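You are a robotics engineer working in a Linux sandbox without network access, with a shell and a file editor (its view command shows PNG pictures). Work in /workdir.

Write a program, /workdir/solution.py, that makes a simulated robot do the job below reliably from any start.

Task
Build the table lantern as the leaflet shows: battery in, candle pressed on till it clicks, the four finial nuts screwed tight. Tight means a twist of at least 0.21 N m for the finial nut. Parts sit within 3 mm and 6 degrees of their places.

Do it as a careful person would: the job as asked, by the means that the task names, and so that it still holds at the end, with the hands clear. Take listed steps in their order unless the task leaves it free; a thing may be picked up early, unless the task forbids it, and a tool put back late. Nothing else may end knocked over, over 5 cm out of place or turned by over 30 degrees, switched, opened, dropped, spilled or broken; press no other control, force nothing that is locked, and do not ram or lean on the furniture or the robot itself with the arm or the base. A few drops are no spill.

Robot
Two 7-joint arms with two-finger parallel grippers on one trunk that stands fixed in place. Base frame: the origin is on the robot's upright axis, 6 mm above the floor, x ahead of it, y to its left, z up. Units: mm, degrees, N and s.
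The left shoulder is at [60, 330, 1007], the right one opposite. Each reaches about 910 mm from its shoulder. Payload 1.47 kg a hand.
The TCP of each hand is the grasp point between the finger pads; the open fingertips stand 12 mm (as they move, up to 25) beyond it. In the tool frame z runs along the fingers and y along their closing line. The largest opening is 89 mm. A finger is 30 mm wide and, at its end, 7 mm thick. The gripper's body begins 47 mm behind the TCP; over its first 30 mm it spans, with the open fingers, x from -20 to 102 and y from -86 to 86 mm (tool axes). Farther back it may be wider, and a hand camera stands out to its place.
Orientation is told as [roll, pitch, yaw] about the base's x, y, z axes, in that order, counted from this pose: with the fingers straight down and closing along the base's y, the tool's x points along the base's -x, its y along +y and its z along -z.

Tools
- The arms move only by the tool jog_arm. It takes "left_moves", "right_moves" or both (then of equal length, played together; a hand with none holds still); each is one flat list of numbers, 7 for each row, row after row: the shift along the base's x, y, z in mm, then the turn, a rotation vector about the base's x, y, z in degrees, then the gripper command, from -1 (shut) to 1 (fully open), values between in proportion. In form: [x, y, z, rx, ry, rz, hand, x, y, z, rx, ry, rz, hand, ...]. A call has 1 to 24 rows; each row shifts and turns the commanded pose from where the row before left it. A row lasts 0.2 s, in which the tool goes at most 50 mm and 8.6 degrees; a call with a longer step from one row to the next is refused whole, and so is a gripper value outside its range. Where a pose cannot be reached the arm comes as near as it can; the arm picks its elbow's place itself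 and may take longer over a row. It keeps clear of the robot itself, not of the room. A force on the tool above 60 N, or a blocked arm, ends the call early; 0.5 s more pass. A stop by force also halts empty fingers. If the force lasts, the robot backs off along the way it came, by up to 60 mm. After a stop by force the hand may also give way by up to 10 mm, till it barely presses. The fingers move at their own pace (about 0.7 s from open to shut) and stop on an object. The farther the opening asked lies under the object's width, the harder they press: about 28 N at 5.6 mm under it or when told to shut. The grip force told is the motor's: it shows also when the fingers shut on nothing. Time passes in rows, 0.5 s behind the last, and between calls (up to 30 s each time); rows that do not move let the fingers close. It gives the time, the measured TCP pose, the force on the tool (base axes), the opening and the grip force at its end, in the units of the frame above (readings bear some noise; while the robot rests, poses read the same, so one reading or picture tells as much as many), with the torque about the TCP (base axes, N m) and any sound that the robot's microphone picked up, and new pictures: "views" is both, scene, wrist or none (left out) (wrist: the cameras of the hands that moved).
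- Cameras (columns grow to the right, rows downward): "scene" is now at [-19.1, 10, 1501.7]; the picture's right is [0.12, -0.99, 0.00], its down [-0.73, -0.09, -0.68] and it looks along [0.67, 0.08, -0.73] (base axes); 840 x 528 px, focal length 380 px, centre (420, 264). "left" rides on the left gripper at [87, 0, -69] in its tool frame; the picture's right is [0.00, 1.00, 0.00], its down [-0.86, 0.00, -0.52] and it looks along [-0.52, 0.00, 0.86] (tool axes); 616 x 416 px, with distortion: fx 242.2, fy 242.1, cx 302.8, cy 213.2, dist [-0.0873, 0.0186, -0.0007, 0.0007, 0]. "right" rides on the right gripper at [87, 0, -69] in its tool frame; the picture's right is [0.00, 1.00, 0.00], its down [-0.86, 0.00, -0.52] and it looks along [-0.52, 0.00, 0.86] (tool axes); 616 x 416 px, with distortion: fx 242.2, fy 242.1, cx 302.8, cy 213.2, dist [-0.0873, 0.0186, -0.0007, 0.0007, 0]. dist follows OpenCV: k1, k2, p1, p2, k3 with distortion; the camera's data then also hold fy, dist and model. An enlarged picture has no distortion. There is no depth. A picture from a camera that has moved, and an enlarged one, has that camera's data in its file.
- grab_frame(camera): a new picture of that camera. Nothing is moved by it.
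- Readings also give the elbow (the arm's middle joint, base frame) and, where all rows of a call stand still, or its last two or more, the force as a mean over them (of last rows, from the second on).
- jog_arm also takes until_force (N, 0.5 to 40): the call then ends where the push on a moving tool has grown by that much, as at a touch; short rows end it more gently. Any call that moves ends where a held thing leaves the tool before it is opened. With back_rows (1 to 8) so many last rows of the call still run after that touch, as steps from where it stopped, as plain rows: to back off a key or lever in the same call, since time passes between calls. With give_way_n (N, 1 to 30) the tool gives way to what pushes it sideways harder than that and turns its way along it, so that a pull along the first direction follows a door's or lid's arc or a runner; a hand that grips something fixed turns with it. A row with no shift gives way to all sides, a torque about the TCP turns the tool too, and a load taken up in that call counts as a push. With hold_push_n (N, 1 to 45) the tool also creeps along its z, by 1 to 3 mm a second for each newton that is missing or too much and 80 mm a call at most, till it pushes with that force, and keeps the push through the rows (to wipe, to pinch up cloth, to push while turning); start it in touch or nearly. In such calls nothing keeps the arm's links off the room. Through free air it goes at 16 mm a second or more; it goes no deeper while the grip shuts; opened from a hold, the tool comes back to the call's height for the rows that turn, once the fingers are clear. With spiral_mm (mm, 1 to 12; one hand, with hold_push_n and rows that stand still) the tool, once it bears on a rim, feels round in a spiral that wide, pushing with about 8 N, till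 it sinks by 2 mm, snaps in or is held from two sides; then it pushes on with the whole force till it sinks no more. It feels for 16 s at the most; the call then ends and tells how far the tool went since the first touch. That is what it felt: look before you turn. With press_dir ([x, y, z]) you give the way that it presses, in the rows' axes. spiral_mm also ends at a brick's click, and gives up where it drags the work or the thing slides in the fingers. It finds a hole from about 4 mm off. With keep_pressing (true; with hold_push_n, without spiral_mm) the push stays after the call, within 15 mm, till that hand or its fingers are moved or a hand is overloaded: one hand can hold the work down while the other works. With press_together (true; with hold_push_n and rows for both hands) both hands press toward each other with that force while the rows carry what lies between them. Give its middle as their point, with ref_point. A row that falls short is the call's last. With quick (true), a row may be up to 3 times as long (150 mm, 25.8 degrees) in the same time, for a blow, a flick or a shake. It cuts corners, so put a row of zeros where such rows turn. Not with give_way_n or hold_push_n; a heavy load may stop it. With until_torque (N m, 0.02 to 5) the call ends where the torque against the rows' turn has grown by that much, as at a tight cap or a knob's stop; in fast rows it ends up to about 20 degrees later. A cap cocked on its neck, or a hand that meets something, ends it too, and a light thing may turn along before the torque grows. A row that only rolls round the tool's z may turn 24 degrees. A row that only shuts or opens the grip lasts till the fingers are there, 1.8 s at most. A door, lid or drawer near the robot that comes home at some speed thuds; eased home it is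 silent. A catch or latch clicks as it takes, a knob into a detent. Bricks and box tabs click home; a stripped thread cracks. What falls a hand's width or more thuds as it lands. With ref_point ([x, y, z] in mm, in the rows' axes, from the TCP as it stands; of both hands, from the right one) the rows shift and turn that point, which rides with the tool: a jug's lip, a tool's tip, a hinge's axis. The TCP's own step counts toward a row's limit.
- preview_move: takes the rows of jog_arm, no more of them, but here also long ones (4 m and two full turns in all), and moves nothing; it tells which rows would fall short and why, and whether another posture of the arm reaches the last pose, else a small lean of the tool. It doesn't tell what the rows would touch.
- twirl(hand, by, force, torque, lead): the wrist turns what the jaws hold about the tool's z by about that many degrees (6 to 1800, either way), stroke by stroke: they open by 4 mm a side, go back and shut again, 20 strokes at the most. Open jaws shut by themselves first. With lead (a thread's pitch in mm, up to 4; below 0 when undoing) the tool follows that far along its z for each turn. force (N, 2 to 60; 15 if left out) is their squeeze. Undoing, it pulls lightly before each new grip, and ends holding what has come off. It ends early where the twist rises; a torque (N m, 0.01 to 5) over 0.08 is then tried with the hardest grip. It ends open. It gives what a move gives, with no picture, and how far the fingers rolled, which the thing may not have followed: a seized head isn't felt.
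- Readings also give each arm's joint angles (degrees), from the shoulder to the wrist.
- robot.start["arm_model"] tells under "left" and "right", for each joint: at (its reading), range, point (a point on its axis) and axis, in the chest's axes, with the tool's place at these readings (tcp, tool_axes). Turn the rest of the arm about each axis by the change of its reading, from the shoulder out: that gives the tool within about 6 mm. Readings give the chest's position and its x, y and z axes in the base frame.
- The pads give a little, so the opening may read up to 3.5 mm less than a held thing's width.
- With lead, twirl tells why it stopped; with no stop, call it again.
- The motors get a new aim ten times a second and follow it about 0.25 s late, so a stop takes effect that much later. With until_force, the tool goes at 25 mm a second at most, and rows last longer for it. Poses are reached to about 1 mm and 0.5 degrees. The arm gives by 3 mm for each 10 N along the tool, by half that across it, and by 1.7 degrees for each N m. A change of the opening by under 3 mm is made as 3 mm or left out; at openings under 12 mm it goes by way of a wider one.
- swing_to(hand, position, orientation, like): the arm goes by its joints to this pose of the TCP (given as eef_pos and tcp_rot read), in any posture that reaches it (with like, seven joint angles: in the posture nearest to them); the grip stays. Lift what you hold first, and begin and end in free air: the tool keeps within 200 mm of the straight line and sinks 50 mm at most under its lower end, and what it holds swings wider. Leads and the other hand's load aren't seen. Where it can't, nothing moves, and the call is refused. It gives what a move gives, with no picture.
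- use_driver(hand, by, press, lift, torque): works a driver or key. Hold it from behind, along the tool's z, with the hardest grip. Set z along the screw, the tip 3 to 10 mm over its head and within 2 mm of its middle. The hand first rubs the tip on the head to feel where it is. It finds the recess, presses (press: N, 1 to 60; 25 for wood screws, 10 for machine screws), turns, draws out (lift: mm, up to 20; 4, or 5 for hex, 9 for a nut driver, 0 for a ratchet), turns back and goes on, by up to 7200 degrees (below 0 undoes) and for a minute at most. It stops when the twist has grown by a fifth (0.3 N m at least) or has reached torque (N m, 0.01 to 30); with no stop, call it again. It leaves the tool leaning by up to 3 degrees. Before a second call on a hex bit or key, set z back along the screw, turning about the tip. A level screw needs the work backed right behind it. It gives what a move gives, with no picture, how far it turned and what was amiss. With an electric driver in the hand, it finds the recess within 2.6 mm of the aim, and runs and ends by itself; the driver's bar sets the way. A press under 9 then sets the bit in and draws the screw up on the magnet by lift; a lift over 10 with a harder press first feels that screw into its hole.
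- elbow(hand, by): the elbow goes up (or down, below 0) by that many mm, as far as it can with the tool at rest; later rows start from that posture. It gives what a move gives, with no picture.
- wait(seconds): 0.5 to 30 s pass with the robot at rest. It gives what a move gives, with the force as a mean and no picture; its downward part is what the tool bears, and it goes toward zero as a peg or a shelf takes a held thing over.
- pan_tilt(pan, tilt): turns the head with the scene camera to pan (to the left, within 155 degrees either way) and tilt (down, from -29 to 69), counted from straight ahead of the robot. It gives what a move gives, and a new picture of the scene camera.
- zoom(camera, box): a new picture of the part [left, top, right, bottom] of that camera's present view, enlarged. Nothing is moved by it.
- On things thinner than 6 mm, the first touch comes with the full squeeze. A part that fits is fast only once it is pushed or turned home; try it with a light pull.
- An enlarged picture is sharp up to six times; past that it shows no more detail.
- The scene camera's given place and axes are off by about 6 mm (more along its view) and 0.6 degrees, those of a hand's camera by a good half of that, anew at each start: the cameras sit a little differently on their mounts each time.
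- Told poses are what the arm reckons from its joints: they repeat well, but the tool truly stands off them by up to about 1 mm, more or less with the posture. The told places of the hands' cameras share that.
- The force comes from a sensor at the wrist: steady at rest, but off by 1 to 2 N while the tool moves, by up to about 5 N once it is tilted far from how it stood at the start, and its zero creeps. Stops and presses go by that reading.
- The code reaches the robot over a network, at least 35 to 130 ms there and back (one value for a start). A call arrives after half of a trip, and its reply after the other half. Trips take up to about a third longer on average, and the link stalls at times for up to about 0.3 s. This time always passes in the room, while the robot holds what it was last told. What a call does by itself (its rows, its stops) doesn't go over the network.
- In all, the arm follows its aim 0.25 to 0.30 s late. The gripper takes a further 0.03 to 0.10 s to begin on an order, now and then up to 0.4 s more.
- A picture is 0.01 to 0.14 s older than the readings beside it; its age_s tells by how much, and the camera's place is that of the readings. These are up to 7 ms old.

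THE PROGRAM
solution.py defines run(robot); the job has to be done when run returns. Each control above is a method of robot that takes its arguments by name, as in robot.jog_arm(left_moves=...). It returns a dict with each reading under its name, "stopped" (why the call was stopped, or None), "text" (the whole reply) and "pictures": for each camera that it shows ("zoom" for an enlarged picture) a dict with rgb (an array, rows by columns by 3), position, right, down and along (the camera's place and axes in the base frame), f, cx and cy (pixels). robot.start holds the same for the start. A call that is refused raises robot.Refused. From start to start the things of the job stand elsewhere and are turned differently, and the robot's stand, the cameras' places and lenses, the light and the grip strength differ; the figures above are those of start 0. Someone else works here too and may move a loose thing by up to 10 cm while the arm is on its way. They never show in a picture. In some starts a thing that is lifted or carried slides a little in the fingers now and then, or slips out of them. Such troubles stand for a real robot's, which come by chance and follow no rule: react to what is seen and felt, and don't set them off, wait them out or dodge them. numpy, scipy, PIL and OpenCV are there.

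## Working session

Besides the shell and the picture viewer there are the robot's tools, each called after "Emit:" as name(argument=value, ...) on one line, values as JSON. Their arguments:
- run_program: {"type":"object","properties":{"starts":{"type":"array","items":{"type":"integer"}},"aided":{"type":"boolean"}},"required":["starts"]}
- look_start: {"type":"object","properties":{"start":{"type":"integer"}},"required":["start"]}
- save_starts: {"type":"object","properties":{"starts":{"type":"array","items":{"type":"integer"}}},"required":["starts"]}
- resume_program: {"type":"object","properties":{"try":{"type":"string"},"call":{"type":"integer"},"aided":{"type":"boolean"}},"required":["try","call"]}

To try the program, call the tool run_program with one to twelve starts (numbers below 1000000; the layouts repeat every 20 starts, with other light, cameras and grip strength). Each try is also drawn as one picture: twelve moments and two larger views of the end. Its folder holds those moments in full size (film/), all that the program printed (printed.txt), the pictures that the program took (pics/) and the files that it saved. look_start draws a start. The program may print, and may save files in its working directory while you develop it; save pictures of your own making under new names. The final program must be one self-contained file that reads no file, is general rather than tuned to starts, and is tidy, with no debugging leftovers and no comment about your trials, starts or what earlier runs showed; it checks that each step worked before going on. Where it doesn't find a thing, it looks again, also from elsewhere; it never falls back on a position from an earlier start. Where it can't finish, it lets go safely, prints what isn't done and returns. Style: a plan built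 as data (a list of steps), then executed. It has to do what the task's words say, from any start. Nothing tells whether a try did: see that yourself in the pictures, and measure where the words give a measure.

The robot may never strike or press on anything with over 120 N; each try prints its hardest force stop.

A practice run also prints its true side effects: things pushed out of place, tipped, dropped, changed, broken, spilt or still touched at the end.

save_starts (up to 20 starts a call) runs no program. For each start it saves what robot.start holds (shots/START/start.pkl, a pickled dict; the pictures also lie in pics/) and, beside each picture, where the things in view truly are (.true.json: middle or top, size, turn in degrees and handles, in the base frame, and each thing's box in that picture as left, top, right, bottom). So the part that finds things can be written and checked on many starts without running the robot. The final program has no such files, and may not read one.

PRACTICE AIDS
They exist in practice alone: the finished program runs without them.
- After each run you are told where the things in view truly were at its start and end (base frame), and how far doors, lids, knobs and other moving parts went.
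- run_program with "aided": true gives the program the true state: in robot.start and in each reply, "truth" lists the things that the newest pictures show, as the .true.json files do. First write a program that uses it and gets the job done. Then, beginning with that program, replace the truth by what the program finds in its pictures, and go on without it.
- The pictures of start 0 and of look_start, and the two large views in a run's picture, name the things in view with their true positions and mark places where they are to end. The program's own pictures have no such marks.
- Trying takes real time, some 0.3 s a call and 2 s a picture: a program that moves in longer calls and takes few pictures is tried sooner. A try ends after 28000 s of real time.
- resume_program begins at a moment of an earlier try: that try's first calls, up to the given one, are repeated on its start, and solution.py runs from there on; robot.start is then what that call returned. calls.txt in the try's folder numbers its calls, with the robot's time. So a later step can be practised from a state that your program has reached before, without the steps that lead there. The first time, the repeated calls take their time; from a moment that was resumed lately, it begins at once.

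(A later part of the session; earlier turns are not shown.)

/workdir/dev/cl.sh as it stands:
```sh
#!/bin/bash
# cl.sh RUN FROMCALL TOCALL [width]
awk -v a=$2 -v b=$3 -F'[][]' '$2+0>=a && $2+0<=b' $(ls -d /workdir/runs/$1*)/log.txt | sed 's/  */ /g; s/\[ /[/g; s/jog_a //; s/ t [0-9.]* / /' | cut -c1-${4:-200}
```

```bash
cd /workdir/dev; cat src/20_kit.py; cat src/40_robot.py
```

```text
# ---------------------------------------------------------------- the kit

ROD = 52.0          # the rods stand this far from the base's middle lines
PLATE = 10.0        # thickness of the tray and of the rack


def base_shape():
    shape = Shape(4).block(149, 149, 4, 25.7).rectangle(146.6, 146.6, 30).solid((-73.3, -73.3, 0), (73.3, 73.3, 30))
    shape.include(Shape(2).lathe([(18.5, 30, 0.5), (18.5, 36.5, 1)]).ring(15.5, 36.5))
    for i, j in CORNERS:
        shape.rectangle(23.1, 23.1, 30, i * ROD, j * ROD, 0.5)
        shape.lathe([(3, 30, 0), (3, 187, 0), (2, 188, 0.5)], i * ROD, j * ROD)
    return shape


def post_shape():
    shape = Shape(3).rectangle(7.2, 7.2, 140).solid((-4.3, -4.3, 0), (4.3, 4.3, 140))
    for i, j in CORNERS:
        shape.block(7.6, 7.6, 0, 140, i * 7.15, j * 7.15, foot=1)
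    shape.edges[np.abs(shape.edges[:, 5]) > 0.5, 6] = 0.25
    return shape


def board_shape(height):
    shape = Shape(3).block(91, 5, 0, height, foot=1)
    shape.edges[np.abs(shape.edges[:, 4]) > 0.5, 6] = 3
    return shape


def panel_shape():
    shape = board_shape(99)
    for y in (-2.5, 2.5):
        shape.loop([(37.5 * i, y, 49.5 + 43.5 * j) for i, j in CORNERS], 0.6)
    return shape


def frame_shape():
    shape = Shape(3).rectangle(136, 136, 0, weight=0.5).rectangle(136, 136, 10).ring(34.5, 10)
    quarter = Shape(3).line((68, 68, 0), (68, 68, 10)).ring(3.8, 10, ROD, ROD)
    for x, y in ((34.5, -68), (31, 15), (24.4, 24.4), (15, 31)):
        quarter.solid((x, y, 0), (68, 68, 10))
    for yaw in range(0, 360, 90):
        shape.include(quarter, turn(z=yaw))
    return shape


def tray_shape():
    shape = Shape(5).block(279, 298, 0, PLATE, 5.5, -0.5)
    fittings = Shape(5).block(140, 9, PLATE, PLATE + 8, -57.6, 35).block(140, 9, PLATE, PLATE + 8, -57.6, 118)
    fittings.edges[:, 6] = 0
    for x, y in PINS:
        fittings.lathe([(2.5, PLATE, 0), (2.5, PLATE + 32, 0)], x, y)
    return shape.include(fittings)


def rack_shape():
    shape = Shape(5).block(218, 249, 0, PLATE)
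    for x, side in itertools.product(SLOTS, (-1, 1)):
        shape.include(Shape(12).block(6, 226, PLATE, PLATE + 10, x + 6.25 * side, foot=0))
    return shape


@dataclass(eq=False)
class Kind:
    """A kind of part. Heights count from its underside; a board's x runs along its length."""
    name: str
    shape: Shape
    fold: int           # how many turns about its upright axis leave it as it was (0: it is round)
    store: str          # "tray" or "rack"
    homes: list         # where the kit keeps it in that store
    seats: list         # where it belongs on the base
    gates: tuple        # heights over the seat at which it enters what guides it
    width: float        # between the pads
    play: float         # how much wider the fingers come and go
    tips: float         # height of the fingertips that hold it
    shoulder: float     # height up to which the pads bear on it
    leans: tuple        # leans of the tool with which it may be seated
    grips: tuple = ((0, 0, 0),)     # offsets of the grips
    fall: float = 0     # how far it may slide down by itself where the hand cannot follow
    topples: bool = False
    likenesses: tuple = ()          # turns after which it has nearly the same outline

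    @property
    def height(self):
        return self.shape.corners[-1, 2]

    @cached_property
    def turns(self):
        return [turn(z=angle) for angle in range(0, 360, 360 // (self.fold or 12))]

    @cached_property
    def symmetries(self):
        """The turns that leave it as it was; all but the round parts are the same upside down."""
        return self.turns + [self.inverted @ spin for spin in self.turns if self.fold]

    @cached_property
    def faces(self):
        """Where the pads may bear: a turn of the part, a frame with its y along the closing line, spots between the pads
        and the least bite. Short parts can also be held by their ends."""
        if not (self.topples or self.store == "rack"):
            return []
        half = self.shape.corners[-1, 0] * (self.fold > 0)
        xs, zs = np.linspace(-half, half, 1 + int(half / 1.5)), np.linspace(0, self.shoulder, 31)
        sides = np.array([(x, 0, z) for x in xs for z in zs])
        ends = np.array([(x, y, self.height / 2) for x in (xs if self.fold else (-2.5, 2.5)) for y in (-2.5, 2.5)])
        faces = [(spin, np.eye(4), sides, 6 if self.store == "rack" else 3) for spin in self.symmetries]
        if self.height < 60 and self.fold:
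            faces += [(spin, shift(z=self.height / 2) @ turn(x=90), ends, 1.5) for spin in self.symmetries]
        elif self.height < 60:
            faces += [(np.eye(4), shift(z=self.height / 2) @ turn(x=angle), ends, 4) for angle in (90, -90)]
        return faces

    def width_along(self, axis):
        return self.width if abs(axis[2]) < 0.5 else self.height

    @property
    def tumbled(self):
        """How far its pose may be off after a fall."""
        swing = np.degrees(5 / norm(np.ptp(self.shape.corners, axis=0) / 2))
        return 5, 5, 5, swing, swing, 10 * (self.fold > 0)

    @property
    def inverted(self):
        return turn_at(self.height / 2, x=180)

    def lying(self, yaw):
        """Its pose on its side, with its top toward yaw."""
        return turn(z=yaw) @ shift(-self.height / 2, 0, self.width / 2) @ turn(y=90) @ turn(z=90)


SLOTS = (-75, -25, 25, 75)
PINS = [(x, y) for x in (-104.1, -39.1) for y in (-95, -30)]
RODS = [(ROD, -ROD), (ROD, ROD), (-ROD, -ROD), (-ROD, ROD)]
SIDES = [(ROD, 0, 90), (0, ROD, 0), (0, -ROD, 0), (-ROD, 0, 90)]

BASE = base_shape()
TABLE = Shape(40).block(600, 1400, -30, 0, x=300)
TRAY = tray_shape()
RACK = rack_shape()
BATTERY = Kind("battery", Shape(2).lathe([(15, 0, 0.7), (15, 20, 1)]).ring(5, 21), 0,
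               "tray", [shift(117.4, 14.5, PLATE)], [shift(z=30)],
               gates=(6.5,), width=30, play=12, tips=8, shoulder=20, leans=(0, 5, 10), topples=True,
               likenesses=(turn_at(10, y=180),))
CANDLE = Kind("candle", Shape(2).lathe([(22.5, 0, 0.7), (22.5, 55, 1)]).lathe([(1.5, 55, 0), (5, 64.5, 0), (0.6, 79, 0)]), 0,
              "tray", [shift(52.4, 14.5, PLATE)], [shift(z=30)],
              gates=(6.5,), width=45, play=13, tips=26, shoulder=55, leans=(0, 5, 10), topples=True,
              likenesses=(turn_at(27.5, y=180),))
POST = Kind("post", post_shape(), 4,
            "tray", [shift(x, y, PLATE) for x, y in PINS], [shift(x, y, 26) for x, y in RODS],
            gates=(162, 149, 4), width=22, play=16, tips=110, shoulder=140, leans=(0, 5, 10, 15, 20, 25), topples=True,
            likenesses=(turn(z=22), turn(z=45), turn(z=68)))
SKIRT = Kind("skirt board", board_shape(36), 2,
             "rack", [upright(x, 62, PLATE, 90) for x in SLOTS], [upright(x, y, 30, yaw) for x, y, yaw in SIDES],
             gates=(136,), width=5, play=15, tips=20, shoulder=36, leans=(0, 4, 8), grips=((11, 0, 0),), fall=62)
PANEL = Kind("lattice panel", panel_shape(), 2,
             "rack", [upright(x, -62, PLATE, 90) for x in SLOTS], [upright(x, y, 66, yaw) for x, y, yaw in SIDES],
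             gates=(100,), width=5, play=15, tips=78, shoulder=99, leans=(0, 5, 10, 15, 20, 25),
             likenesses=(turn_at(49.5, y=90),))
FRAME = Kind("top frame", frame_shape(), 4,
             "tray", [shift(-57.6, 78, PLATE + 8)], [shift(z=166)],
             gates=(22, 9), width=35, play=19, tips=-4, shoulder=10, leans=(0, 5),
             grips=tuple((0, y, z) for z in (0, 5.5) for y in (51, -51)))
NUT = Kind("finial nut", Shape(1.5).lathe([(11.5, 0, 0.7), (11.5, 15, 1), (6, 18.5, 0), (7.5, 22, 1), (2, 28, 1)]), 0,
           "tray", [shift(x, y, PLATE) for x in (41.4, 101.4) for y in (-116, -56)], [shift(x, y, 176) for x, y in RODS],
           gates=(12,), width=23, play=13, tips=3, shoulder=15, leans=(0, 5, 10, 15, 20), topples=True,
           likenesses=(turn_at(14, y=180), turn_at(7.5, y=180)))
ROOF = Kind("roof", Shape(3).lathe([(33.5, 0, 0.5), (33.5, 8, 0), (45, 8, 0.7), (45, 10.5, 1), (8, 28, 0), (11, 28, 0.6), (11, 44, 1)]), 0,
            "tray", [shift(92.4, 102, PLATE)], [shift(z=168)],
            gates=(8,), width=22, play=16, tips=29.5, shoulder=44, leans=(0, 4, 8, 12))
KINDS = [BATTERY, CANDLE, POST, SKIRT, PANEL, FRAME, NUT, ROOF]
NUB = BATTERY.shape.between((-6, -6, 20.5), (6, 6, 22))


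def stocked(store, shape):
    """The tray or the rack with all its parts at home, as one shape."""
    whole = Shape().include(shape)
    for kind in KINDS:
        for home in kind.homes if kind.store == store else []:
            whole.include(kind.shape, home)
    return whole


class Part(Body):
    balked = ()     # directions in which it would not be pushed from where it is

    def __init__(self, kind, pose):
        super().__init__(kind.shape, pose)
        self.kind = kind

    @property
    def stands(self):
        return tilt_of(self.pose) < (15 if self.kind.store == "rack" and abs(self.pose[2, 0]) < 0.06 else 4.5)

    @property
    def freedom(self):
        """How far its pose may be off while it rests; boards lean a little in their slots."""
        if not self.stands:
            return np.multiply(self.kind.tumbled, 0.3)
        return 4, 4, 0.5, 3 * (self.kind.store == "rack"), 0, 5 * (self.kind.fold > 0)

    @property
    def swing(self):
        return 5 * (self.kind.fold > 0 or not self.stands)

    @property
    def straightened(self):
        return upright(*self.place, yaw_of(self.pose)) if self.stands else self.pose
# ---------------------------------------------------------------- the robot: hands and cameras

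MARGIN = 8.0        # mm of stretch that an arm always keeps in hand
ROLL_LIMIT = 155.0
TILT_LIMIT = 100.0
TRUNK = 220.0       # the wrists stay at least this far ahead
OPEN = 89.0
POSTURE = np.array([-27.0, -15, 0, 110, 0, 85, 0])


class Setback(Exception):
    """Something did not work; the step may be tried again."""


class Impasse(Exception):
    """The job cannot go on."""


class Link:
    """The robot's controls, keeping the newest readings and what was heard."""

    def __init__(self, robot):
        self.robot, self.reading, self.sounds = robot, dict(robot.start), []

    def __call__(self, control, **arguments):
        try:
            reply = getattr(self.robot, control)(**arguments)
        except self.robot.Refused as refusal:
            raise Setback(f"{control} was refused: {refusal}") from refusal
        self.reading.update(reply)
        self.sounds += [str(reply["heard"])] if reply.get("heard") else []
        return reply


def fingertips(opening):
    """How far the fingertips stand beyond the TCP."""
    return np.sqrt(55 ** 2 - (opening / 2 - 8.6) ** 2) - 30


@lru_cache
def hand_shape(opening, with_camera=True):
    shape, tip, half = Shape(5), fingertips(opening), opening / 2
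    for side in (-1, 1):
        shape.block(32, 7, tip - 9, tip, 0, side * (half + 3.5)).block(32, 13.5, tip - 41, tip - 9, 0, side * (half + 6.75))
        shape.block(28, 24, -47, tip - 39, 0, side * (half + 14)).block(28, 30, -70, -35, 0, side * (40 + 0.36 * opening))
    shape.block(50, 104, -90, -47).block(63, 104, -125, -90).block(76, 104, -160, -125).block(26, 28, -122, -84, -43)
    shape.lathe([(50, -300, 1), (50, -160, 1)])
    if with_camera:
        shape.block(34, 28, -100, -67, 94).block(30, 16, -116, -90, 70).block(30, 16, -133, -107, 45)
    return shape


FOREARM = Shape(10).lathe([(55, -50, 1), (55, 300, 1)])


def pointing(yaw, lean=0.0):
    """The tool pointing down with its camera toward yaw, the fingers leaning that way by lean."""
    return turn(z=yaw) @ turn(y=-lean) @ DOWN


def lean_of(pose):
    """The rotation vector that tips a tool from straight down to this pose's direction."""
    axis = np.cross(-UP, pose[:3, 2])
    return axis / max(norm(axis), 1e-9) * tilt_of(pose @ DOWN)


class Hand:
    def __init__(self, link, side):
        self.link, self.side = link, side
        self.model = model = link.reading["arm_model"][side]
        joints, axis = np.array(model["point"]), np.array(model["tool_axes"][2])
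        self.shoulder = joints[0] + link.reading["chest position"]
        self.length = norm(joints[3] - joints[0]) + norm(joints[5] - joints[3])
        self.wrist_back = (model["tcp"] - joints[5]) @ axis
        self.wrist_aside = norm(np.cross(model["tcp"] - joints[5], axis))
        outside = np.sign(self.shoulder[1])
        self.parking = shift(*self.shoulder + (350, outside * 100, 90)) @ pointing(outside * 110, -33)
        self.camera = Camera(link, side, self)
        self.asked, self.tare = OPEN, np.zeros(3)
        self.load, self.hold = None, None
        self.failures = []      # poses at which this hand has had no luck

    @property
    def pose(self):
        pose = shift(*self.link.reading[self.side + "_eef_pos"])
        pose[:3, :3] = Rotation.from_euler("xyz", self.link.reading[self.side + "_tcp_rot"], degrees=True).as_matrix()
        return pose @ turn(y=180)

    @property
    def joints(self):
        return np.array(self.link.reading[self.side + "_joint angles"])

    @property
    def opening(self):
        return self.link.reading[self.side + "_grip_width"]

    @property
    def force(self):
        return np.array(self.link.reading[self.side + "_contact_force"])

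    @property
    def torque(self):
        return np.array(self.link.reading[self.side + "_wrist_torque"])

    def body(self, pose=None, opening=None, with_camera=True):
        shape = hand_shape(int(round(self.opening if opening is None else opening)), with_camera)
        return Body(shape, self.pose if pose is None else pose)

    def pose_at(self, joints):
        """The tool's pose at these joint angles."""
        pose, tool = shift(*self.link.reading["chest position"]), shift(*self.model["tcp"])
        tool[:3, :3] = np.transpose(self.model["tool_axes"])
        for point, axis, angle in zip(self.model["point"], self.model["axis"], joints - self.model["at"]):
            pose = pose @ shift(*point) @ turn(*np.multiply(axis, angle)) @ inv(shift(*point))
        return pose @ tool

    def forearm(self, pose):
        """About where the wrist and the forearm are at this pose of the tool."""
        aside = np.cross(pose[:3, 2], carry(turn(z=self.outward(pose[:3, 3])), (0, 1, 0)))
        wrist = carry(pose, (0, 0, -self.wrist_back)) - self.wrist_aside * aside
        way = self.shoulder - wrist + np.sqrt(max(self.length ** 2 - norm(self.shoulder - wrist) ** 2, 0)) * UP
        return Body(FOREARM, upright(*wrist, heading(way)) @ turn(y=np.degrees(np.arccos(way[2] / norm(way)))))

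    def outward(self, place):
        return heading(np.asarray(place)[:2] - self.shoulder[:2])

    def slack(self, pose):
        """How much farther the arm could stretch at this pose."""
        wrist = (pose[:3, 3] - self.shoulder) @ pose[:3, :3] - (0, 0, self.wrist_back)
        return self.length - np.hypot(wrist[2], norm(wrist[:2]) - self.wrist_aside)

    def roll(self, pose):
        """About the last joint's angle: 0 where the camera stands on the side away from the shoulder."""
        return wrap(yaw_of(turn(*-lean_of(pose)) @ pose) - self.outward(pose[:3, 3]))

    def reaches(self, pose):
        """Whether the arm can take this pose. The more the tool leans, the less it can roll."""
        tilt = tilt_of(pose @ DOWN)
        if tilt > TILT_LIMIT or self.slack(pose) < MARGIN or carry(pose, (0, 0, -self.wrist_back))[0] < TRUNK:
            return False
        roll, sideways = self.roll(pose), carry(turn(z=-self.outward(pose[:3, 3])), lean_of(pose))[0]
        return (abs(roll) <= ROLL_LIMIT - 1.3 * max(tilt - 30, 0) and abs(roll + sideways) <= ROLL_LIMIT + 10
                and all(norm(step_between(pose, failure) * (1, 1, 0.2, 1, 1, 1)) > 8 for failure in self.failures))

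    def eased(self, pose, pivot):
        """The pose, leaning outward about pivot (tool frame) as far as the arm needs to reach it."""
        point = carry(pose, pivot)
        axis = carry(turn(z=self.outward(point)), (0, -1, 0))
        for _ in range(60):
            if self.slack(pose) >= MARGIN - 1:
                break
            pose = shift(*point) @ turn(*axis) @ shift(*-point) @ pose
        return pose

    def jog(self, steps, **options):
        """Plays the steps as rows; returns why they were cut short, or None."""
        grip = 2 * self.asked / OPEN - 1
        for first in range(0, len(steps), 24):
            rows = [float(value) for step in steps[first:first + 24] for value in (*step, grip)]
            reply = self.link("jog_arm", **{self.side + "_moves": rows}, **options)
            if self.load is not None:
                self.load.pose = self.pose @ self.hold
                if self.opening < 1.2 or "left the tool" in str(reply["stopped"]):
                    part, self.load = self.load, None
                    raise Setback(f"the {part.kind.name} has slipped out of the fingers")
            if reply["stopped"] or "out of reach" in reply["text"]:
                return reply["stopped"] or "out of reach"
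        return None

    def follow(self, poses, pace=45.0, **options):
        """Goes through the poses, by at most pace mm a row."""
        steps = []
        for start, end in zip([self.pose, *poses], poses):
            step = step_between(start, end)
            count = max(1, int(np.ceil(max(norm(step[:3]) / pace, norm(step[3:]) / 8.4))))
            steps += [step / count] * count
        return self.jog(steps, **options)

    def move(self, offset, pace=45.0, **options):
        return self.follow([shift(*offset) @ self.pose], pace, **options)

    def settle(self, goal, point=(0, 0, 0), tolerance=0.3):
        """Nudges the tool till point (tool frame) stands where the goal puts it.

        The joints move in steps of about a millimetre at the tool, so tiny tilts are tried to land between them."""
        self.jog([np.zeros(6)])
        for attempt in range(8):
            miss = carry(goal, point) - carry(self.pose, point)
            if norm(miss) > 8:
                raise Setback(f"the {self.side} hand does not get to its place")
            if norm(miss[:2]) < tolerance * (1 + attempt / 12) and abs(miss[2]) < 0.9:
                break
            tilt = carry(turn(z=137 * attempt), (0.12, 0, 0)) * (attempt > 1)
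            self.jog([np.r_[0.6 * miss, tilt], np.zeros(6)])

    def relax(self):
        """Gives way to what pushes the tool sideways."""
        for _ in range(4):
            push = (self.force - self.tare) * (1, 1, 0)
            if norm(push) < 1.3:
                break
            self.jog([np.r_[0.25 * push * min(1, 5 / norm(push)), 0, 0, 0], np.zeros(6)])

    def press(self, force, done=lambda: False):
        """Presses straight down, a little harder each time, till it is done or has reached the force; then eases off."""
        for _ in range(30):
            push = self.force - self.tare
            if done() or push[2] > force or norm(self.force) > 54:
                break
            self.jog([np.r_[0.25 * push[:2], -1.2 if push[2] > 40 else -2, 0, 0, 0], np.zeros(6)])
        log("pressed", self.force - self.tare, self.link.sounds)
        for _ in range(4):
            push = self.force - self.tare
            if push[2] > 3:
                self.jog([np.r_[push * (0.2, 0.2, 0.25), 0, 0, 0], np.zeros(6)])

    def grip(self, opening):
        if opening != self.asked:
            self.asked = opening
            self.jog([np.zeros(6)])

    def let_go(self):
        part, self.load = self.load, None
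        self.grip(part.kind.width_along(self.hold[1, :3]) + part.kind.play)

    def rise(self, height, **options):
        """Goes straight up to this height, leaning outward where the arm is too short."""
        top = shift(z=max(height - self.pose[2, 3], 5)) @ self.pose
        pivot = np.zeros(3) if self.load is None else self.hold[:3, 3]
        return self.follow([self.eased(pose, pivot) for pose in stretch(self.pose, top, 20)], **options)

    def course(self, goal):
        """Poses on the straight way to the goal, rolling the way round that the wrist allows."""
        ends = [np.r_[pose[:3, 3], lean_of(pose), self.roll(pose)] for pose in (self.pose, goal)]
        span = ends[1] - ends[0]
        count = int(np.ceil(max(norm(span[:3]) / 40, (norm(span[3:6]) + abs(span[6])) / 7.5, 1)))
        return [shift(*row[:3]) @ turn(*row[3:6]) @ pointing(row[6] + self.outward(row[:3]))
                for row in np.linspace(*ends, count + 1)]

    def cross(self, goal, things, headroom=18.0):
        """Goes up, across and down to the goal, clear of the things, with what it holds; tells whether it got there."""
        course = self.course(goal)
        tops = [carry(thing.pose, thing.shape.skin[::3]) for thing in things if thing is not self.load]
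        tops = np.concatenate(tops + [np.zeros((1, 3))])
        moving = self.body().shape.skin[::4]
        pivot = np.zeros(3)
        if self.load is not None:
            moving, pivot = np.r_[moving, carry(self.hold, self.load.shape.skin[::3])], self.hold[:3, 3]
        floor = cKDTree(tops[:, :2])
        height = -np.inf
        for pose in course:
            points = carry(pose, moving)
            pairs = cKDTree(points[:, :2]).sparse_distance_matrix(floor, 30, output_type="ndarray")
            if len(pairs):
                height = max(height, pose[2, 3] + (tops[pairs["j"], 2] - points[pairs["i"], 2]).max() + headroom)
        raised = [shift(z=max(0, height - pose[2, 3])) @ pose for pose in course]
        way = [*stretch(course[0], raised[0]), *raised[1:], *stretch(raised[-1], goal)]
        stopped = self.follow([self.eased(pose, pivot) for pose in way[:-1]] + [goal])
        if stopped not in (None, "out of reach"):
            raise Setback(f"the {self.side} hand was stopped on its way: {stopped}")
        return norm(step_between(self.pose, goal)) < 5

    def travel(self, goal, things, opening=None):
        """Goes to the goal; where a joint comes to its end, it unfolds the arm and tries anew."""
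        if opening not in (None, self.asked):
            lifts = (lift for lift in range(0, 200, 20) if self.body(shift(z=lift) @ self.pose, opening).gap(things, 15) == 15)
            self.rise(self.pose[2, 3] + next(lifts, 200))
            self.grip(opening)
        if not self.cross(goal, things) or abs(self.joints[4]) > 172:
            self.unfold(cocked=carry(turn(z=-self.outward(goal[:3, 3])), goal[:3, 2])[0] > 0.85)
            if not self.cross(goal, things):
                self.failures.append(goal)
                raise Setback(f"the {self.side} hand does not get to its place")

    def swing(self, goal, like):
        angles = Rotation.from_matrix((goal @ turn(y=180))[:3, :3]).as_euler("xyz", degrees=True)
        self.link("swing_to", hand=self.side, position=goal[:3, 3].tolist(), orientation=angles.tolist(), like=like.tolist())

    def unfold(self, cocked=False):
        """Raises the arm into its usual posture and then untwists the wrist; a cocked wrist is bent upward."""
        self.rise(self.parking[2, 3])
        for posture in (np.r_[POSTURE[:4], self.joints[4:]], np.r_[POSTURE[:5], -35 if cocked else POSTURE[5], 0]):
            count = int(np.abs(posture - self.joints).max() / 40) + 1
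            for joints in np.linspace(self.joints, posture, count + 1)[1:]:
                self.swing(self.pose_at(joints), joints)

    def park(self):
        """Swings to the side, from where the hand's camera overlooks the table."""
        try:
            self.swing(self.parking, POSTURE)
        except Setback:
            self.unfold()
            self.swing(self.parking, POSTURE)


def stretch(start, end, pace=40.0):
    """Poses on the straight way after start, up to end; none where the two are the same."""
    step = step_between(start, end)
    count = int(np.ceil(norm(step[:3]) / pace - 1e-6))
    return [stepped(start, step * (index + 1) / count) for index in range(count)]


class Camera:
    def __init__(self, link, name, hand=None):
        self.link, self.name, self.hand = link, name, hand
        self.mount = Unknown(spread=(3, 3, 3, 0.35, 0.35, 0.35) if hand else (5, 5, 8, 0.6, 0.6, 0.6))
        self.note(link.reading["pictures"][name])

    def note(self, picture):
        self.focal, self.centre = picture["f"], np.array([picture["cx"], picture["cy"]])
        self.size = np.array(np.shape(picture["rgb"])[1::-1])
        self.bend = picture.get("dist", (0, 0))[:2]
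        self.seat = inv(self.hand.pose) @ camera_pose(picture) if self.hand else camera_pose(picture)

    def parked(self):
        """This camera with a mount error of its own, which takes up how the parked arm stands off its told pose."""
        camera = copy.copy(self)
        camera.mount = Unknown(self.mount.pose, (1, 1, 1, 0.2, 0.2, 0.2))
        return camera

    def view(self, points, screens, margin):
        """An enlarged picture of the points, with margin mm around them."""
        pose = (self.hand.pose @ self.seat if self.hand else self.seat) @ self.mount.pose
        seen = carry(inv(pose), points)
        depth = np.maximum(seen[:, 2:], 30)
        flat = np.clip(np.r_[seen[:, :2] - margin, seen[:, :2] + margin] / np.r_[depth, depth], -1.3, 1.3)
        square = (flat ** 2).sum(1, keepdims=True)
        pixels = self.centre + self.focal * flat * (1 + self.bend[0] * square + self.bend[1] * square ** 2)
        pixels = np.clip(pixels, 0, self.size)
        half = self.size / 2 * np.clip((np.ptp(pixels, axis=0) / self.size).max(), 1 / 6, 0.9)
        middle = np.clip((pixels.min(0) + pixels.max(0)) / 2, half, self.size - half)
        reply = self.link("zoom", camera=self.name, box=np.r_[middle - half, middle + half].tolist())
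        return View(reply["pictures"]["zoom"], self.mount, screens)
```

```bash
cd /workdir/dev; ./cl.sh 064_start23 1828 1905 230 | cut -c1-230 | head -120
```

```text
[1829] best body 13 sup 0.86 [0.79 0.8 0. 0.89] moved [1.71 1.21 9.25 27.87 0.92 -86.22]
[1829] best body 13 sup 0.42 [0. 0.31 0. 0.25] moved [6.98 -11.99 12.77 -52.46 -50.79 3.41]
[1829] best body 13 sup 0.37 [0. 0. 0. 0.29] moved [2.62 2.54 5.38 33.35 -4.34 38.02]
[1829] best body 13 sup 0.34 [0. 0. 0. 0.31] moved [18.38 -15.39 8.56 -71.92 -4.84 111.46]
[1829] best body 13 sup 0.29 [0.19 0.29 0. 0.18] moved [-7.61 -11.68 43.62 82.12 132.92 87.45]
[1829] best body 13 sup 0.30 [0.11 0.29 0. 0.14] moved [14.15 -8.67 28.64 1.13 -8.42 94.7 ]
[1829] best body 13 sup 0.83 [0.71 0.72 0. 0.81] moved [-1.8 0.75 1.94 0.16 0.69 -0. ]
[1829] best body 13 sup 0.86 [0.79 0.8 0. 0.89] moved [2.28 14.96 10.61 88.25 -10.57 10.63]
[1829] best body 3 sup 0.17 [0.05 0. 0. 0.2 ] moved [0.06 -6.06 -0.5 -11.54 2.45 -0.01]
[1833] best body 16 sup 0.84 [0.81 0.75 0. 0.89] moved [-0.07 -0.02 0.07 0.28 0.32 -0. ]
[1833] way left [0. -0. 27.92 180. 0. 0. ] direct
[1834] . l 1 [0. 0. 5.] [681.1, 220.8, 1032.7] [0.0, 25.1, 169.8] F [-1.3, -0.5, 1.1] w 88.8 stops so far: 1
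[1835] . l 1 [0. 0. 0.] [681.1, 220.8, 1032.6] [0.0, 25.1, 169.8] F [-1.2, -0.6, 0.9] w 35.5 stops so far: 1
[1836] . l 5 [17.8 58.5 -183.5] [698.7, 279.7, 848.9] [-0.2, -0.3, 171.6] F [-1.5, -0.2, 1.0] w 35.5 stops so far: 1
[1840] best nut 1 sup 0.87 [0.87 0.57 0. ] moved [-0.54 0.46 0.49 -0. -0. -0. ]
[1840] track nut (8, 0) sup 0.87 [0.87 0.69 0. ] [698.54 279.83 740.62 -0. 0. -8.33] moved [0.14 -0. 0.26 -0. 0. 0. ]
[1841] . l 18 [-0.1 0.2 -80.9] {'until_force': 5} [698.7, 279.0, 768.6] [0.2, 0.2, 171.7] F [-0.9, 0.0, 1.6] w 35.5 stops so far: 1
[1842] . l 1 [0. 0. 0.] [698.7, 279.1, 768.8] [0.2, 0.3, 171.7] F [-1.0, 0.3, 1.6] w 35.5 stops so far: 1
[1843] . l 2 [-0.1 0.4 -0.2] [698.8, 280.0, 768.7] [0.2, 0.3, 171.7] F [-1.2, 0.3, 1.4] w 35.5 stops so far: 1
[1844] . l 1 [0. 0. 0.] [698.8, 280.0, 768.7] [0.2, 0.3, 171.7] F [-1.2, 0.2, 1.4] w 0.0 stops so far: 1
[1845] . l 1 [0. 0. 0.] [698.8, 280.0, 768.7] [0.2, 0.3, 171.7] F [-1.2, 0.3, 1.4] w 36.0 stops so far: 1
[1846] . l 1 [0. 0. 0.] [698.8, 280.0, 768.7] [0.2, 0.3, 171.7] F [-1.2, 0.4, 1.5] w 36.0 stops so far: 1
[1846] SAY finial nut 1 tight: the fingers did not close on the finial nut
[1847] . l 1 [0. 0. 0.] [698.8, 280.0, 768.7] [0.2, 0.3, 171.7] F [-1.3, 0.3, 1.3] w 48.0 stops so far: 1
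[1848] . l 11 [0. 0. 214.] [698.7, 280.1, 982.6] [0.2, 0.2, 171.7] F [-1.3, -0.2, 0.6] w 48.0 stops so far: 1
[1849] . l 18 [-288.7 149.9 114.2] [410.5, 429.1, 1096.9] [-0.1, -33.1, -69.9] F [-1.3, -0.5, 1.1] w 48.0 stops so far: 1
[1850] . swing l 1 [0. 0. 0.] [410.1, 429.2, 1096.8] [-0.1, -33.1, -69.8] F [-1.3, -0.3, 1.2] w 48.0 stops so far: 1
[1851] . l 1 [0. 0. 0.] [410.1, 429.4, 1096.9] [-0.1, -33.1, -69.8] F [-1.1, -0.2, 1.2] w 88.8 stops so far: 1
[1855] track lantern (12, 6) sup 0.70 [0.63 0.55 0.66] [586.34 13.24 729.69 0. 0. 1.97] moved [-0.09 0.03 0.07 0. 0. -0.01]
[1859] track body (12, 6) sup 0.80 [0.62 0.7 0.36] [666.06 340.58 730.05 0. 0. -8.36] moved [0.07 -0.14 0.43 0. 0. -0.04]
[1863] track body (12, 6) sup 0.65 [0.51 0.21 0.37] [605.27 -313.96 729.74 -0. 0. 22.3 ] moved [-0.09 -0.74 0.12 -0. 0. -0.03]
[1868] . l 24 [292.7 -202.7 -73.4] [703.5, 228.9, 1023.0] [1.1, 10.9, 112.6] F [-0.8, -0.4, 1.7] w 88.8 stops so far: 1
[1869] . l 1 [12.2 -8.4 -3.1] [714.9, 219.6, 1018.6] [-0.1, 10.0, 105.5] F [-1.2, 0.2, 0.6] w 88.8 stops so far: 1
[1872] . l 12 [-24.9 60.1 8.9] [689.7, 279.7, 1027.3] [0.1, 25.0, 175.3] F [-1.2, -0.6, 0.7] w 88.8 stops so far: 1
[1874] best body 13 sup 0.87 [0.76 0.81 0. 0.9 ] moved [1.02 -0.72 15.58 0. 172.39 9.93]
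[1874] best body 13 sup 0.39 [0. 0.03 0. 0.06] moved [-2.9 4.04 14.95 -57.82 -64.38 -49.49]
[1874] best body 13 sup 0.59 [0.31 0.42 0. 0.6 ] moved [6.58 -2.33 22.24 104.42 10.14 137.43]
[1874] best body 13 sup 0.29 [0.17 0.35 0. 0.21] moved [-7.7 -7.59 31.42 96.69 123.46 86.83]
[1874] best body 13 sup 0.24 [0.19 0.18 0. 0.18] moved [0.99 2.9 0.47 7.91 -0.97 0.03]
[1874] best body 13 sup 0.39 [0. 0.25 0. 0.4 ] moved [1.91 15.99 11.89 -35.47 11.24 -27.98]
[1874] best body 13 sup 0.87 [0.76 0.81 0. 0.9 ] moved [1.02 1.58 15.75 83.38 -158.56 -0.54]
[1874] best body 13 sup 0.87 [0.76 0.81 0. 0.9 ] moved [0.35 4.26 11.39 39.76 -102.6 103.86]
[1874] best body 13 sup 0.46 [0.32 0.39 0. 0.48] moved [-44.67 -47.66 1.04 26.28 63.1 110.83]
[1878] best body 16 sup 0.85 [0.82 0.75 0. 0.89] moved [-0.06 -0.04 0.1 0.61 -0.52 -0.07]
[1878] way left [0. -0. 27.92 180. 0. 0. ] direct
[1879] . l 1 [0. 0. 5.] [689.6, 279.7, 1032.9] [0.2, 25.0, 175.3] F [-1.0, -0.5, 0.6] w 88.8 stops so far: 1
[1880] . l 1 [0. 0. 0.] [689.7, 279.7, 1033.0] [0.2, 25.0, 175.3] F [-1.0, -0.4, 0.5] w 36.0 stops so far: 1
[1881] . l 6 [59.8 -68.4 -183.9] [749.3, 210.8, 847.7] [0.0, 0.0, 171.7] F [-1.4, -1.2, 0.8] w 36.0 stops so far: 1
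[1885] best nut 1 sup 0.88 [0.87 0.59 0. ] moved [-0.55 0.56 0.59 -0. -0. -0. ]
[1885] track nut (8, 0) sup 0.88 [0.87 0.72 0. ] [749.24 211.87 740.76 -0. 0. -8.33] moved [0.15 -0. 0.29 -0. 0. 0. ]
[1886] . l 17 [-0.4 0.5 -80.1] {'until_force': 5} [749.7, 211.6, 769.0] [-0.1, 0.1, 171.8] F [-0.9, 0.1, 0.9] w 36.0 stops so far: 1
[1887] . l 1 [0. 0. 0.] [749.5, 211.5, 769.1] [-0.1, 0.1, 171.8] F [-0.8, 0.1, 0.8] w 36.0 stops so far: 1
[1888] . l 1 [0. 0. 0.] [749.6, 211.5, 769.1] [-0.1, 0.1, 171.8] F [-0.7, 0.2, 0.8] w 22.8 stops so far: 1
[1889] . l 3 [0. 0. 14.] [749.7, 211.7, 781.9] [0.0, 0.1, 171.8] F [-0.8, 0.1, 0.1] w 22.8 stops so far: 1
[1890] . l 14 [-109.7 -248.6 184.1] [682.4, 58.4, 964.7] [-0.2, 0.3, 159.8] F [-0.4, 0.7, 0.7] w 0.0 heard: thud | stops so far: 1 | STOP 11 (left hand): the held thing left the tool; the commanded pose is now the measured one
[1890] SAY finial nut 1 tight: the finial nut has slipped out of the fingers
[1891] . l 1 [0. 0. 0.] [682.2, 58.1, 964.6] [-0.1, 0.3, 159.7] F [-0.5, -0.4, 1.2] w 12.0 stops so far: 1
[1892] . l 1 [0. 0. 18.1] [682.4, 58.2, 982.8] [-0.1, 0.3, 159.6] F [-1.1, -0.4, 1.3] w 12.0 stops so far: 1
[1893] . l 22 [-272.4 371.8 114. ] [410.0, 429.8, 1097.6] [-0.2, -33.0, -69.7] F [-1.4, -0.3, 0.6] w 12.0 stops so far: 1
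[1894] . swing l 1 [0. 0. 0.] [410.0, 429.7, 1097.1] [-0.2, -32.9, -69.9] F [-1.4, -0.7, 1.2] w 12.0 stops so far: 1
[1895] . l 1 [0. 0. 0.] [409.8, 429.7, 1097.1] [-0.2, -32.9, -69.8] F [-1.5, -0.5, 1.3] w 88.8 stops so far: 1
[1899] track lantern (12, 6) sup 0.70 [0.7 0.54 0.63] [586.36 13.01 729.72 0. 0. 2.04] moved [0.02 -0.23 0.1 0. 0. 0.06]
[1903] track body (12, 6) sup 0.80 [0.6 0.7 0.38] [666.14 340.67 730. 0. 0. -8.36] moved [0.13 -0.03 0.38 0. 0. -0.03]
```

```bash
cd /workdir/dev; ./cl.sh 064_start23 1790 1829 230 | cut -c1-230 | grep -v "best body" | head -60; cat pp.py | head -30; cat v.py | head -30; grep -i -A12 "nut" ../runs/064_start23*/printed.txt | head -20
```

```text
[1790] . l 9 [106.2 155.9 -116.7] [690.5, 219.6, 849.0] [-0.2, 0.0, 171.8] F [-0.7, -0.1, 1.4] w 36.0 stops so far: 1
[1794] best nut 1 sup 0.86 [0.85 0.55 0. ] moved [-0.57 0.57 0.51 -0. -0. -0. ]
[1794] track nut (8, 0) sup 0.86 [0.86 0.67 0. ] [689.84 220.58 740.65 -0. 0. -8.33] moved [0.14 -0. 0.27 -0. 0. 0. ]
[1795] . l 18 [-0.5 0.9 -80.3] {'until_force': 5} [690.2, 221.1, 768.1] [-0.2, 0.0, 171.8] F [-0.5, 0.0, 1.2] w 36.0 stops so far: 1
[1796] . l 1 [0. 0. 0.] [690.1, 221.3, 768.0] [-0.2, 0.0, 171.8] F [-0.7, 0.1, 1.4] w 36.0 stops so far: 1
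[1797] . l 2 [-0.2 -0.4 0.3] [690.4, 220.4, 768.6] [-0.2, 0.0, 171.8] F [-1.0, 0.0, 1.4] w 36.0 stops so far: 1
[1798] . l 2 [-0.3 0.1 -0. ] [690.4, 220.5, 768.6] [-0.2, 0.0, 171.8] F [-0.9, 0.1, 1.4] w 36.0 stops so far: 1
[1799] . l 1 [0. 0. 0.] [690.1, 221.0, 768.7] [0.1, 0.1, 171.8] F [-0.8, 0.0, 1.3] w 22.8 stops so far: 1
[1800] . l 3 [0. 0. 14.] [689.7, 220.3, 782.4] [0.0, 0.0, 171.8] F [-0.8, 0.2, 0.1] w 22.8 stops so far: 1
[1801] . l 14 [-50.1 -257.2 183.8] [689.7, 220.4, 939.1] [0.1, 0.1, 171.7] F [-0.9, -0.1, 1.0] w 0.0 stops so far: 1 | STOP 5 (left hand): the held thing left the tool; the commanded pose is now the measured one
[1801] SAY finial nut 1 tight: the finial nut has slipped out of the fingers
[1802] . l 1 [0. 0. 0.] [689.6, 220.6, 938.7] [0.1, 0.1, 171.8] F [-0.6, -0.1, 1.1] w 12.0 stops so far: 1
[1803] . l 3 [0. 0. 44.5] [689.4, 220.6, 983.4] [0.0, 0.1, 171.7] F [-1.3, 0.0, 1.4] w 12.0 stops so far: 1
[1804] . l 17 [-279.4 209.4 113.4] [410.4, 429.6, 1097.4] [-0.1, -33.0, -69.8] F [-1.3, -0.3, 0.8] w 12.0 stops so far: 1
[1805] . swing l 1 [0. 0. 0.] [410.1, 429.3, 1096.5] [-0.1, -32.9, -70.0] F [-1.1, -0.5, 1.2] w 12.0 stops so far: 1
[1806] . l 1 [0. 0. 0.] [410.1, 429.1, 1096.6] [-0.1, -32.9, -70.1] F [-1.3, -0.3, 1.3] w 88.8 stops so far: 1
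[1810] track lantern (12, 6) sup 0.70 [0.63 0.58 0.66] [586.42 13.21 729.66 0. 0. 1.98] moved [0.55 0.27 0.04 0. 0. -0.19]
[1814] track body (12, 6) sup 0.80 [0.61 0.7 0.37] [666.14 340.65 729.99 0. 0. -8.37] moved [0.14 -0.05 0.37 0. 0. -0.04]
[1818] track body (12, 6) sup 0.65 [0.53 0.23 0.37] [605.31 -313.92 729.72 -0. 0. 22.3 ] moved [-0.03 -0.71 0.1 -0. 0. -0.03]
[1823] . l 24 [266.8 -249.9 -70. ] [676.8, 179.1, 1027.8] [2.5, 11.4, 114.4] F [-1.0, -0.6, 1.0] w 88.8 stops so far: 1
[1824] . l 2 [23.2 -21.7 -6.1] [699.9, 157.0, 1021.2] [0.2, 9.9, 100.3] F [-0.8, 0.0, 1.0] w 88.8 stops so far: 1
[1827] . l 12 [-18.9 64.1 6.1] [681.2, 221.9, 1028.1] [0.0, 25.0, 169.7] F [-1.1, -0.7, 1.0] w 88.8 stops so far: 1
"""pp.py RUN n n n ...: a sheet of the program's own pictures -> /tmp/m.png"""
import sys,glob,cv2,numpy as np,json
d=glob.glob('/workdir/runs/'+sys.argv[1]+'*')[0]; ims=[]
for n in sys.argv[2:]:
    f=glob.glob(d+'/pics/%03d_*.png'%int(n))[0]; im=cv2.resize(cv2.imread(f),(430,290)); im=(255*(im/255.)**.7).astype(np.uint8)
    cv2.putText(im,n,(5,18),0,.6,(0,255,0),2); ims.append(im)
while len(ims)%3: ims.append(0*ims[0])
cv2.imwrite('/tmp/m.png',np.concatenate([np.concatenate(ims[i:i+3],1) for i in range(0,len(ims),3)],0))
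"""v.py RUN:call[:panel] ... : debug pictures side by side (small) -> /tmp/m.png"""
import sys,glob,cv2,numpy as np
ims=[]
for a in sys.argv[1:]:
    p=a.split(':'); d=glob.glob('/workdir/runs/'+p[0]+'*')[0]
    f=[f for f in sorted(glob.glob(d+'/dbg_*.jpg')) if int(f.split('dbg_')[1][:4])<=int(p[1])][-1]; im=cv2.imread(f); print(f[-18:])
    w=im.shape[1]; im=im[:,:2184] if w>2200 and len(p)<3 else im
    ims.append(cv2.resize(im,(1300,int(im.shape[0]*1300/im.shape[1])),interpolation=cv2.INTER_AREA))
cv2.imwrite('/tmp/m.png',np.concatenate(ims,0))
finial nut 1 tight: the finial nut has slipped out of the fingers
finial nut 1 tight: the fingers did not close on the finial nut
finial nut 1 tight: the finial nut has slipped out of the fingers
finial nut 2 tight: the finial nut does not go in
finial nut 2 tight: the finial nut met something on its way down
finial nut 2 tight: there is no room to put the finial nut down
finial nut 2 tight: there is no room to put the finial nut down
finial nut 2 tight: there is no room to put the finial nut down
finial nut 2 tight: there is no room to put the finial nut down
finial nut 2 tight: there is no room to put the finial nut down
finial nut 2 tight: there is no room to put the finial nut down
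finial nut 2 tight: there is no room to put the finial nut down
finial nut 2 tight: there is no room to put the finial nut down
finial nut 2 tight: there is no room to put the finial nut down
finial nut 2 tight: there is no room to put the finial nut down
giving up: there is no room to put the finial nut down
giving up: swing_to was refused: it found no way there; nothing moved
Not done: finial nut 2 tight; finial nut 3 tight; finial nut 4 tight; roof; hands clear
```

```bash
cd /workdir/dev; python3 v.py 064_start23:1833 064_start23:1878 064_start23:2001 064_start23:2013; ./cl.sh 064_start23 1903 1935 200 | grep -v "best body 13" | cut -c1-200; ls ../runs/064_start23* | grep -v -E "^dbg|state_" | head
```

```text
/dbg_1833_best.jpg
/dbg_1878_best.jpg
dbg_2001_track.jpg
/dbg_2013_best.jpg
[1903] track body (12, 6) sup 0.80 [0.6 0.7 0.38] [666.14 340.67 730. 0. 0. -8.36] moved [0.13 -0.03 0.38 0. 0. -0.03]
[1907] track body (12, 6) sup 0.65 [0.58 0.33 0.41] [605.5 -313.88 729.71 -0. 0. 22.32] moved [0.15 -0.75 0.09 -0. 0. -0.01]
[1912] . l 24 [152.8 -257.4 -45.5] [562.8, 172.6, 1051.5] [16.7, 11.5, 162.7] F [-1.0, -0.5, 0.9] w 88.8 stops so far: 1
[1913] . l 10 [101.9 -171.6 -30.4] [665.0, 0.4, 1021.2] [-2.7, 10.8, 85.6] F [-1.2, -0.6, 1.0] w 88.8 stops so far: 1
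[1916] . l 12 [8.7 60.9 5.9] [673.3, 62.3, 1028.0] [0.0, 25.1, 156.3] F [-0.9, -0.6, 0.8] w 88.8 stops so far: 1
[1922] best body 16 sup 0.73 [0.65 0. 0.81 0.72] moved [1.01 0.11 0.47 -0.57 -0.79 0.11]
[1922] way left [0. -0. 27.92 180. 0. 0. ] direct
[1923] . l 1 [0. 0. 5.] [673.1, 62.1, 1033.3] [0.0, 25.1, 156.4] F [-1.0, -0.5, 0.4] w 88.8 stops so far: 1
[1924] . l 1 [0. 0. 0.] [673.1, 62.1, 1033.4] [0.0, 25.1, 156.4] F [-0.9, -0.5, 0.5] w 36.4 stops so far: 1
[1925] . l 11 [85.1 208.5 -184.3] [757.4, 271.0, 847.3] [-0.2, 0.1, 171.8] F [-0.8, -0.3, 0.4] w 36.4 stops so far: 1
[1929] best nut 1 sup 0.88 [0.89 0.6 0. ] moved [-0.43 0.57 0.52 -0. -0. -0. ]
[1929] track nut (8, 0) sup 0.88 [0.9 0.72 0. ] [758.03 271.23 740.66 -0. 0. -8.33] moved [0.14 -0. 0.26 -0. 0. -0. ]
[1930] . l 17 [0.2 0.4 -79.9] {'until_force': 5} [758.1, 270.3, 768.3] [0.1, -0.1, 171.8] F [-0.9, 0.0, 1.1] w 36.4 stops so far: 1
[1931] . l 1 [0. 0. 0.] [758.1, 270.2, 768.4] [0.1, -0.1, 171.8] F [-0.6, -0.1, 1.3] w 36.4 stops so far: 1
[1932] . l 2 [-0. 0.6 0.1] [758.1, 271.2, 768.6] [0.1, 0.0, 171.8] F [-0.7, -0.3, 1.3] w 36.4 stops so far: 1
[1933] . l 1 [0. 0. 0.] [758.1, 271.1, 768.6] [0.1, 0.0, 171.8] F [-0.6, -0.5, 1.3] w 22.8 stops so far: 1
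[1934] . l 3 [0. 0. 14.] [758.1, 270.3, 782.7] [0.1, 0.0, 171.8] F [-0.5, -0.2, 0.1] w 22.8 stops so far: 1
[1935] . l 15 [-118.2 -307.1 183. ] [640.1, -36.3, 964.9] [0.1, 1.1, 152.3] F [-0.7, -0.2, 0.2] w 22.8 stops so far: 1
calls.txt
cfg.pkl
film
film.png
log.txt
pics
printed.txt
rec.pkl
solution.py
```

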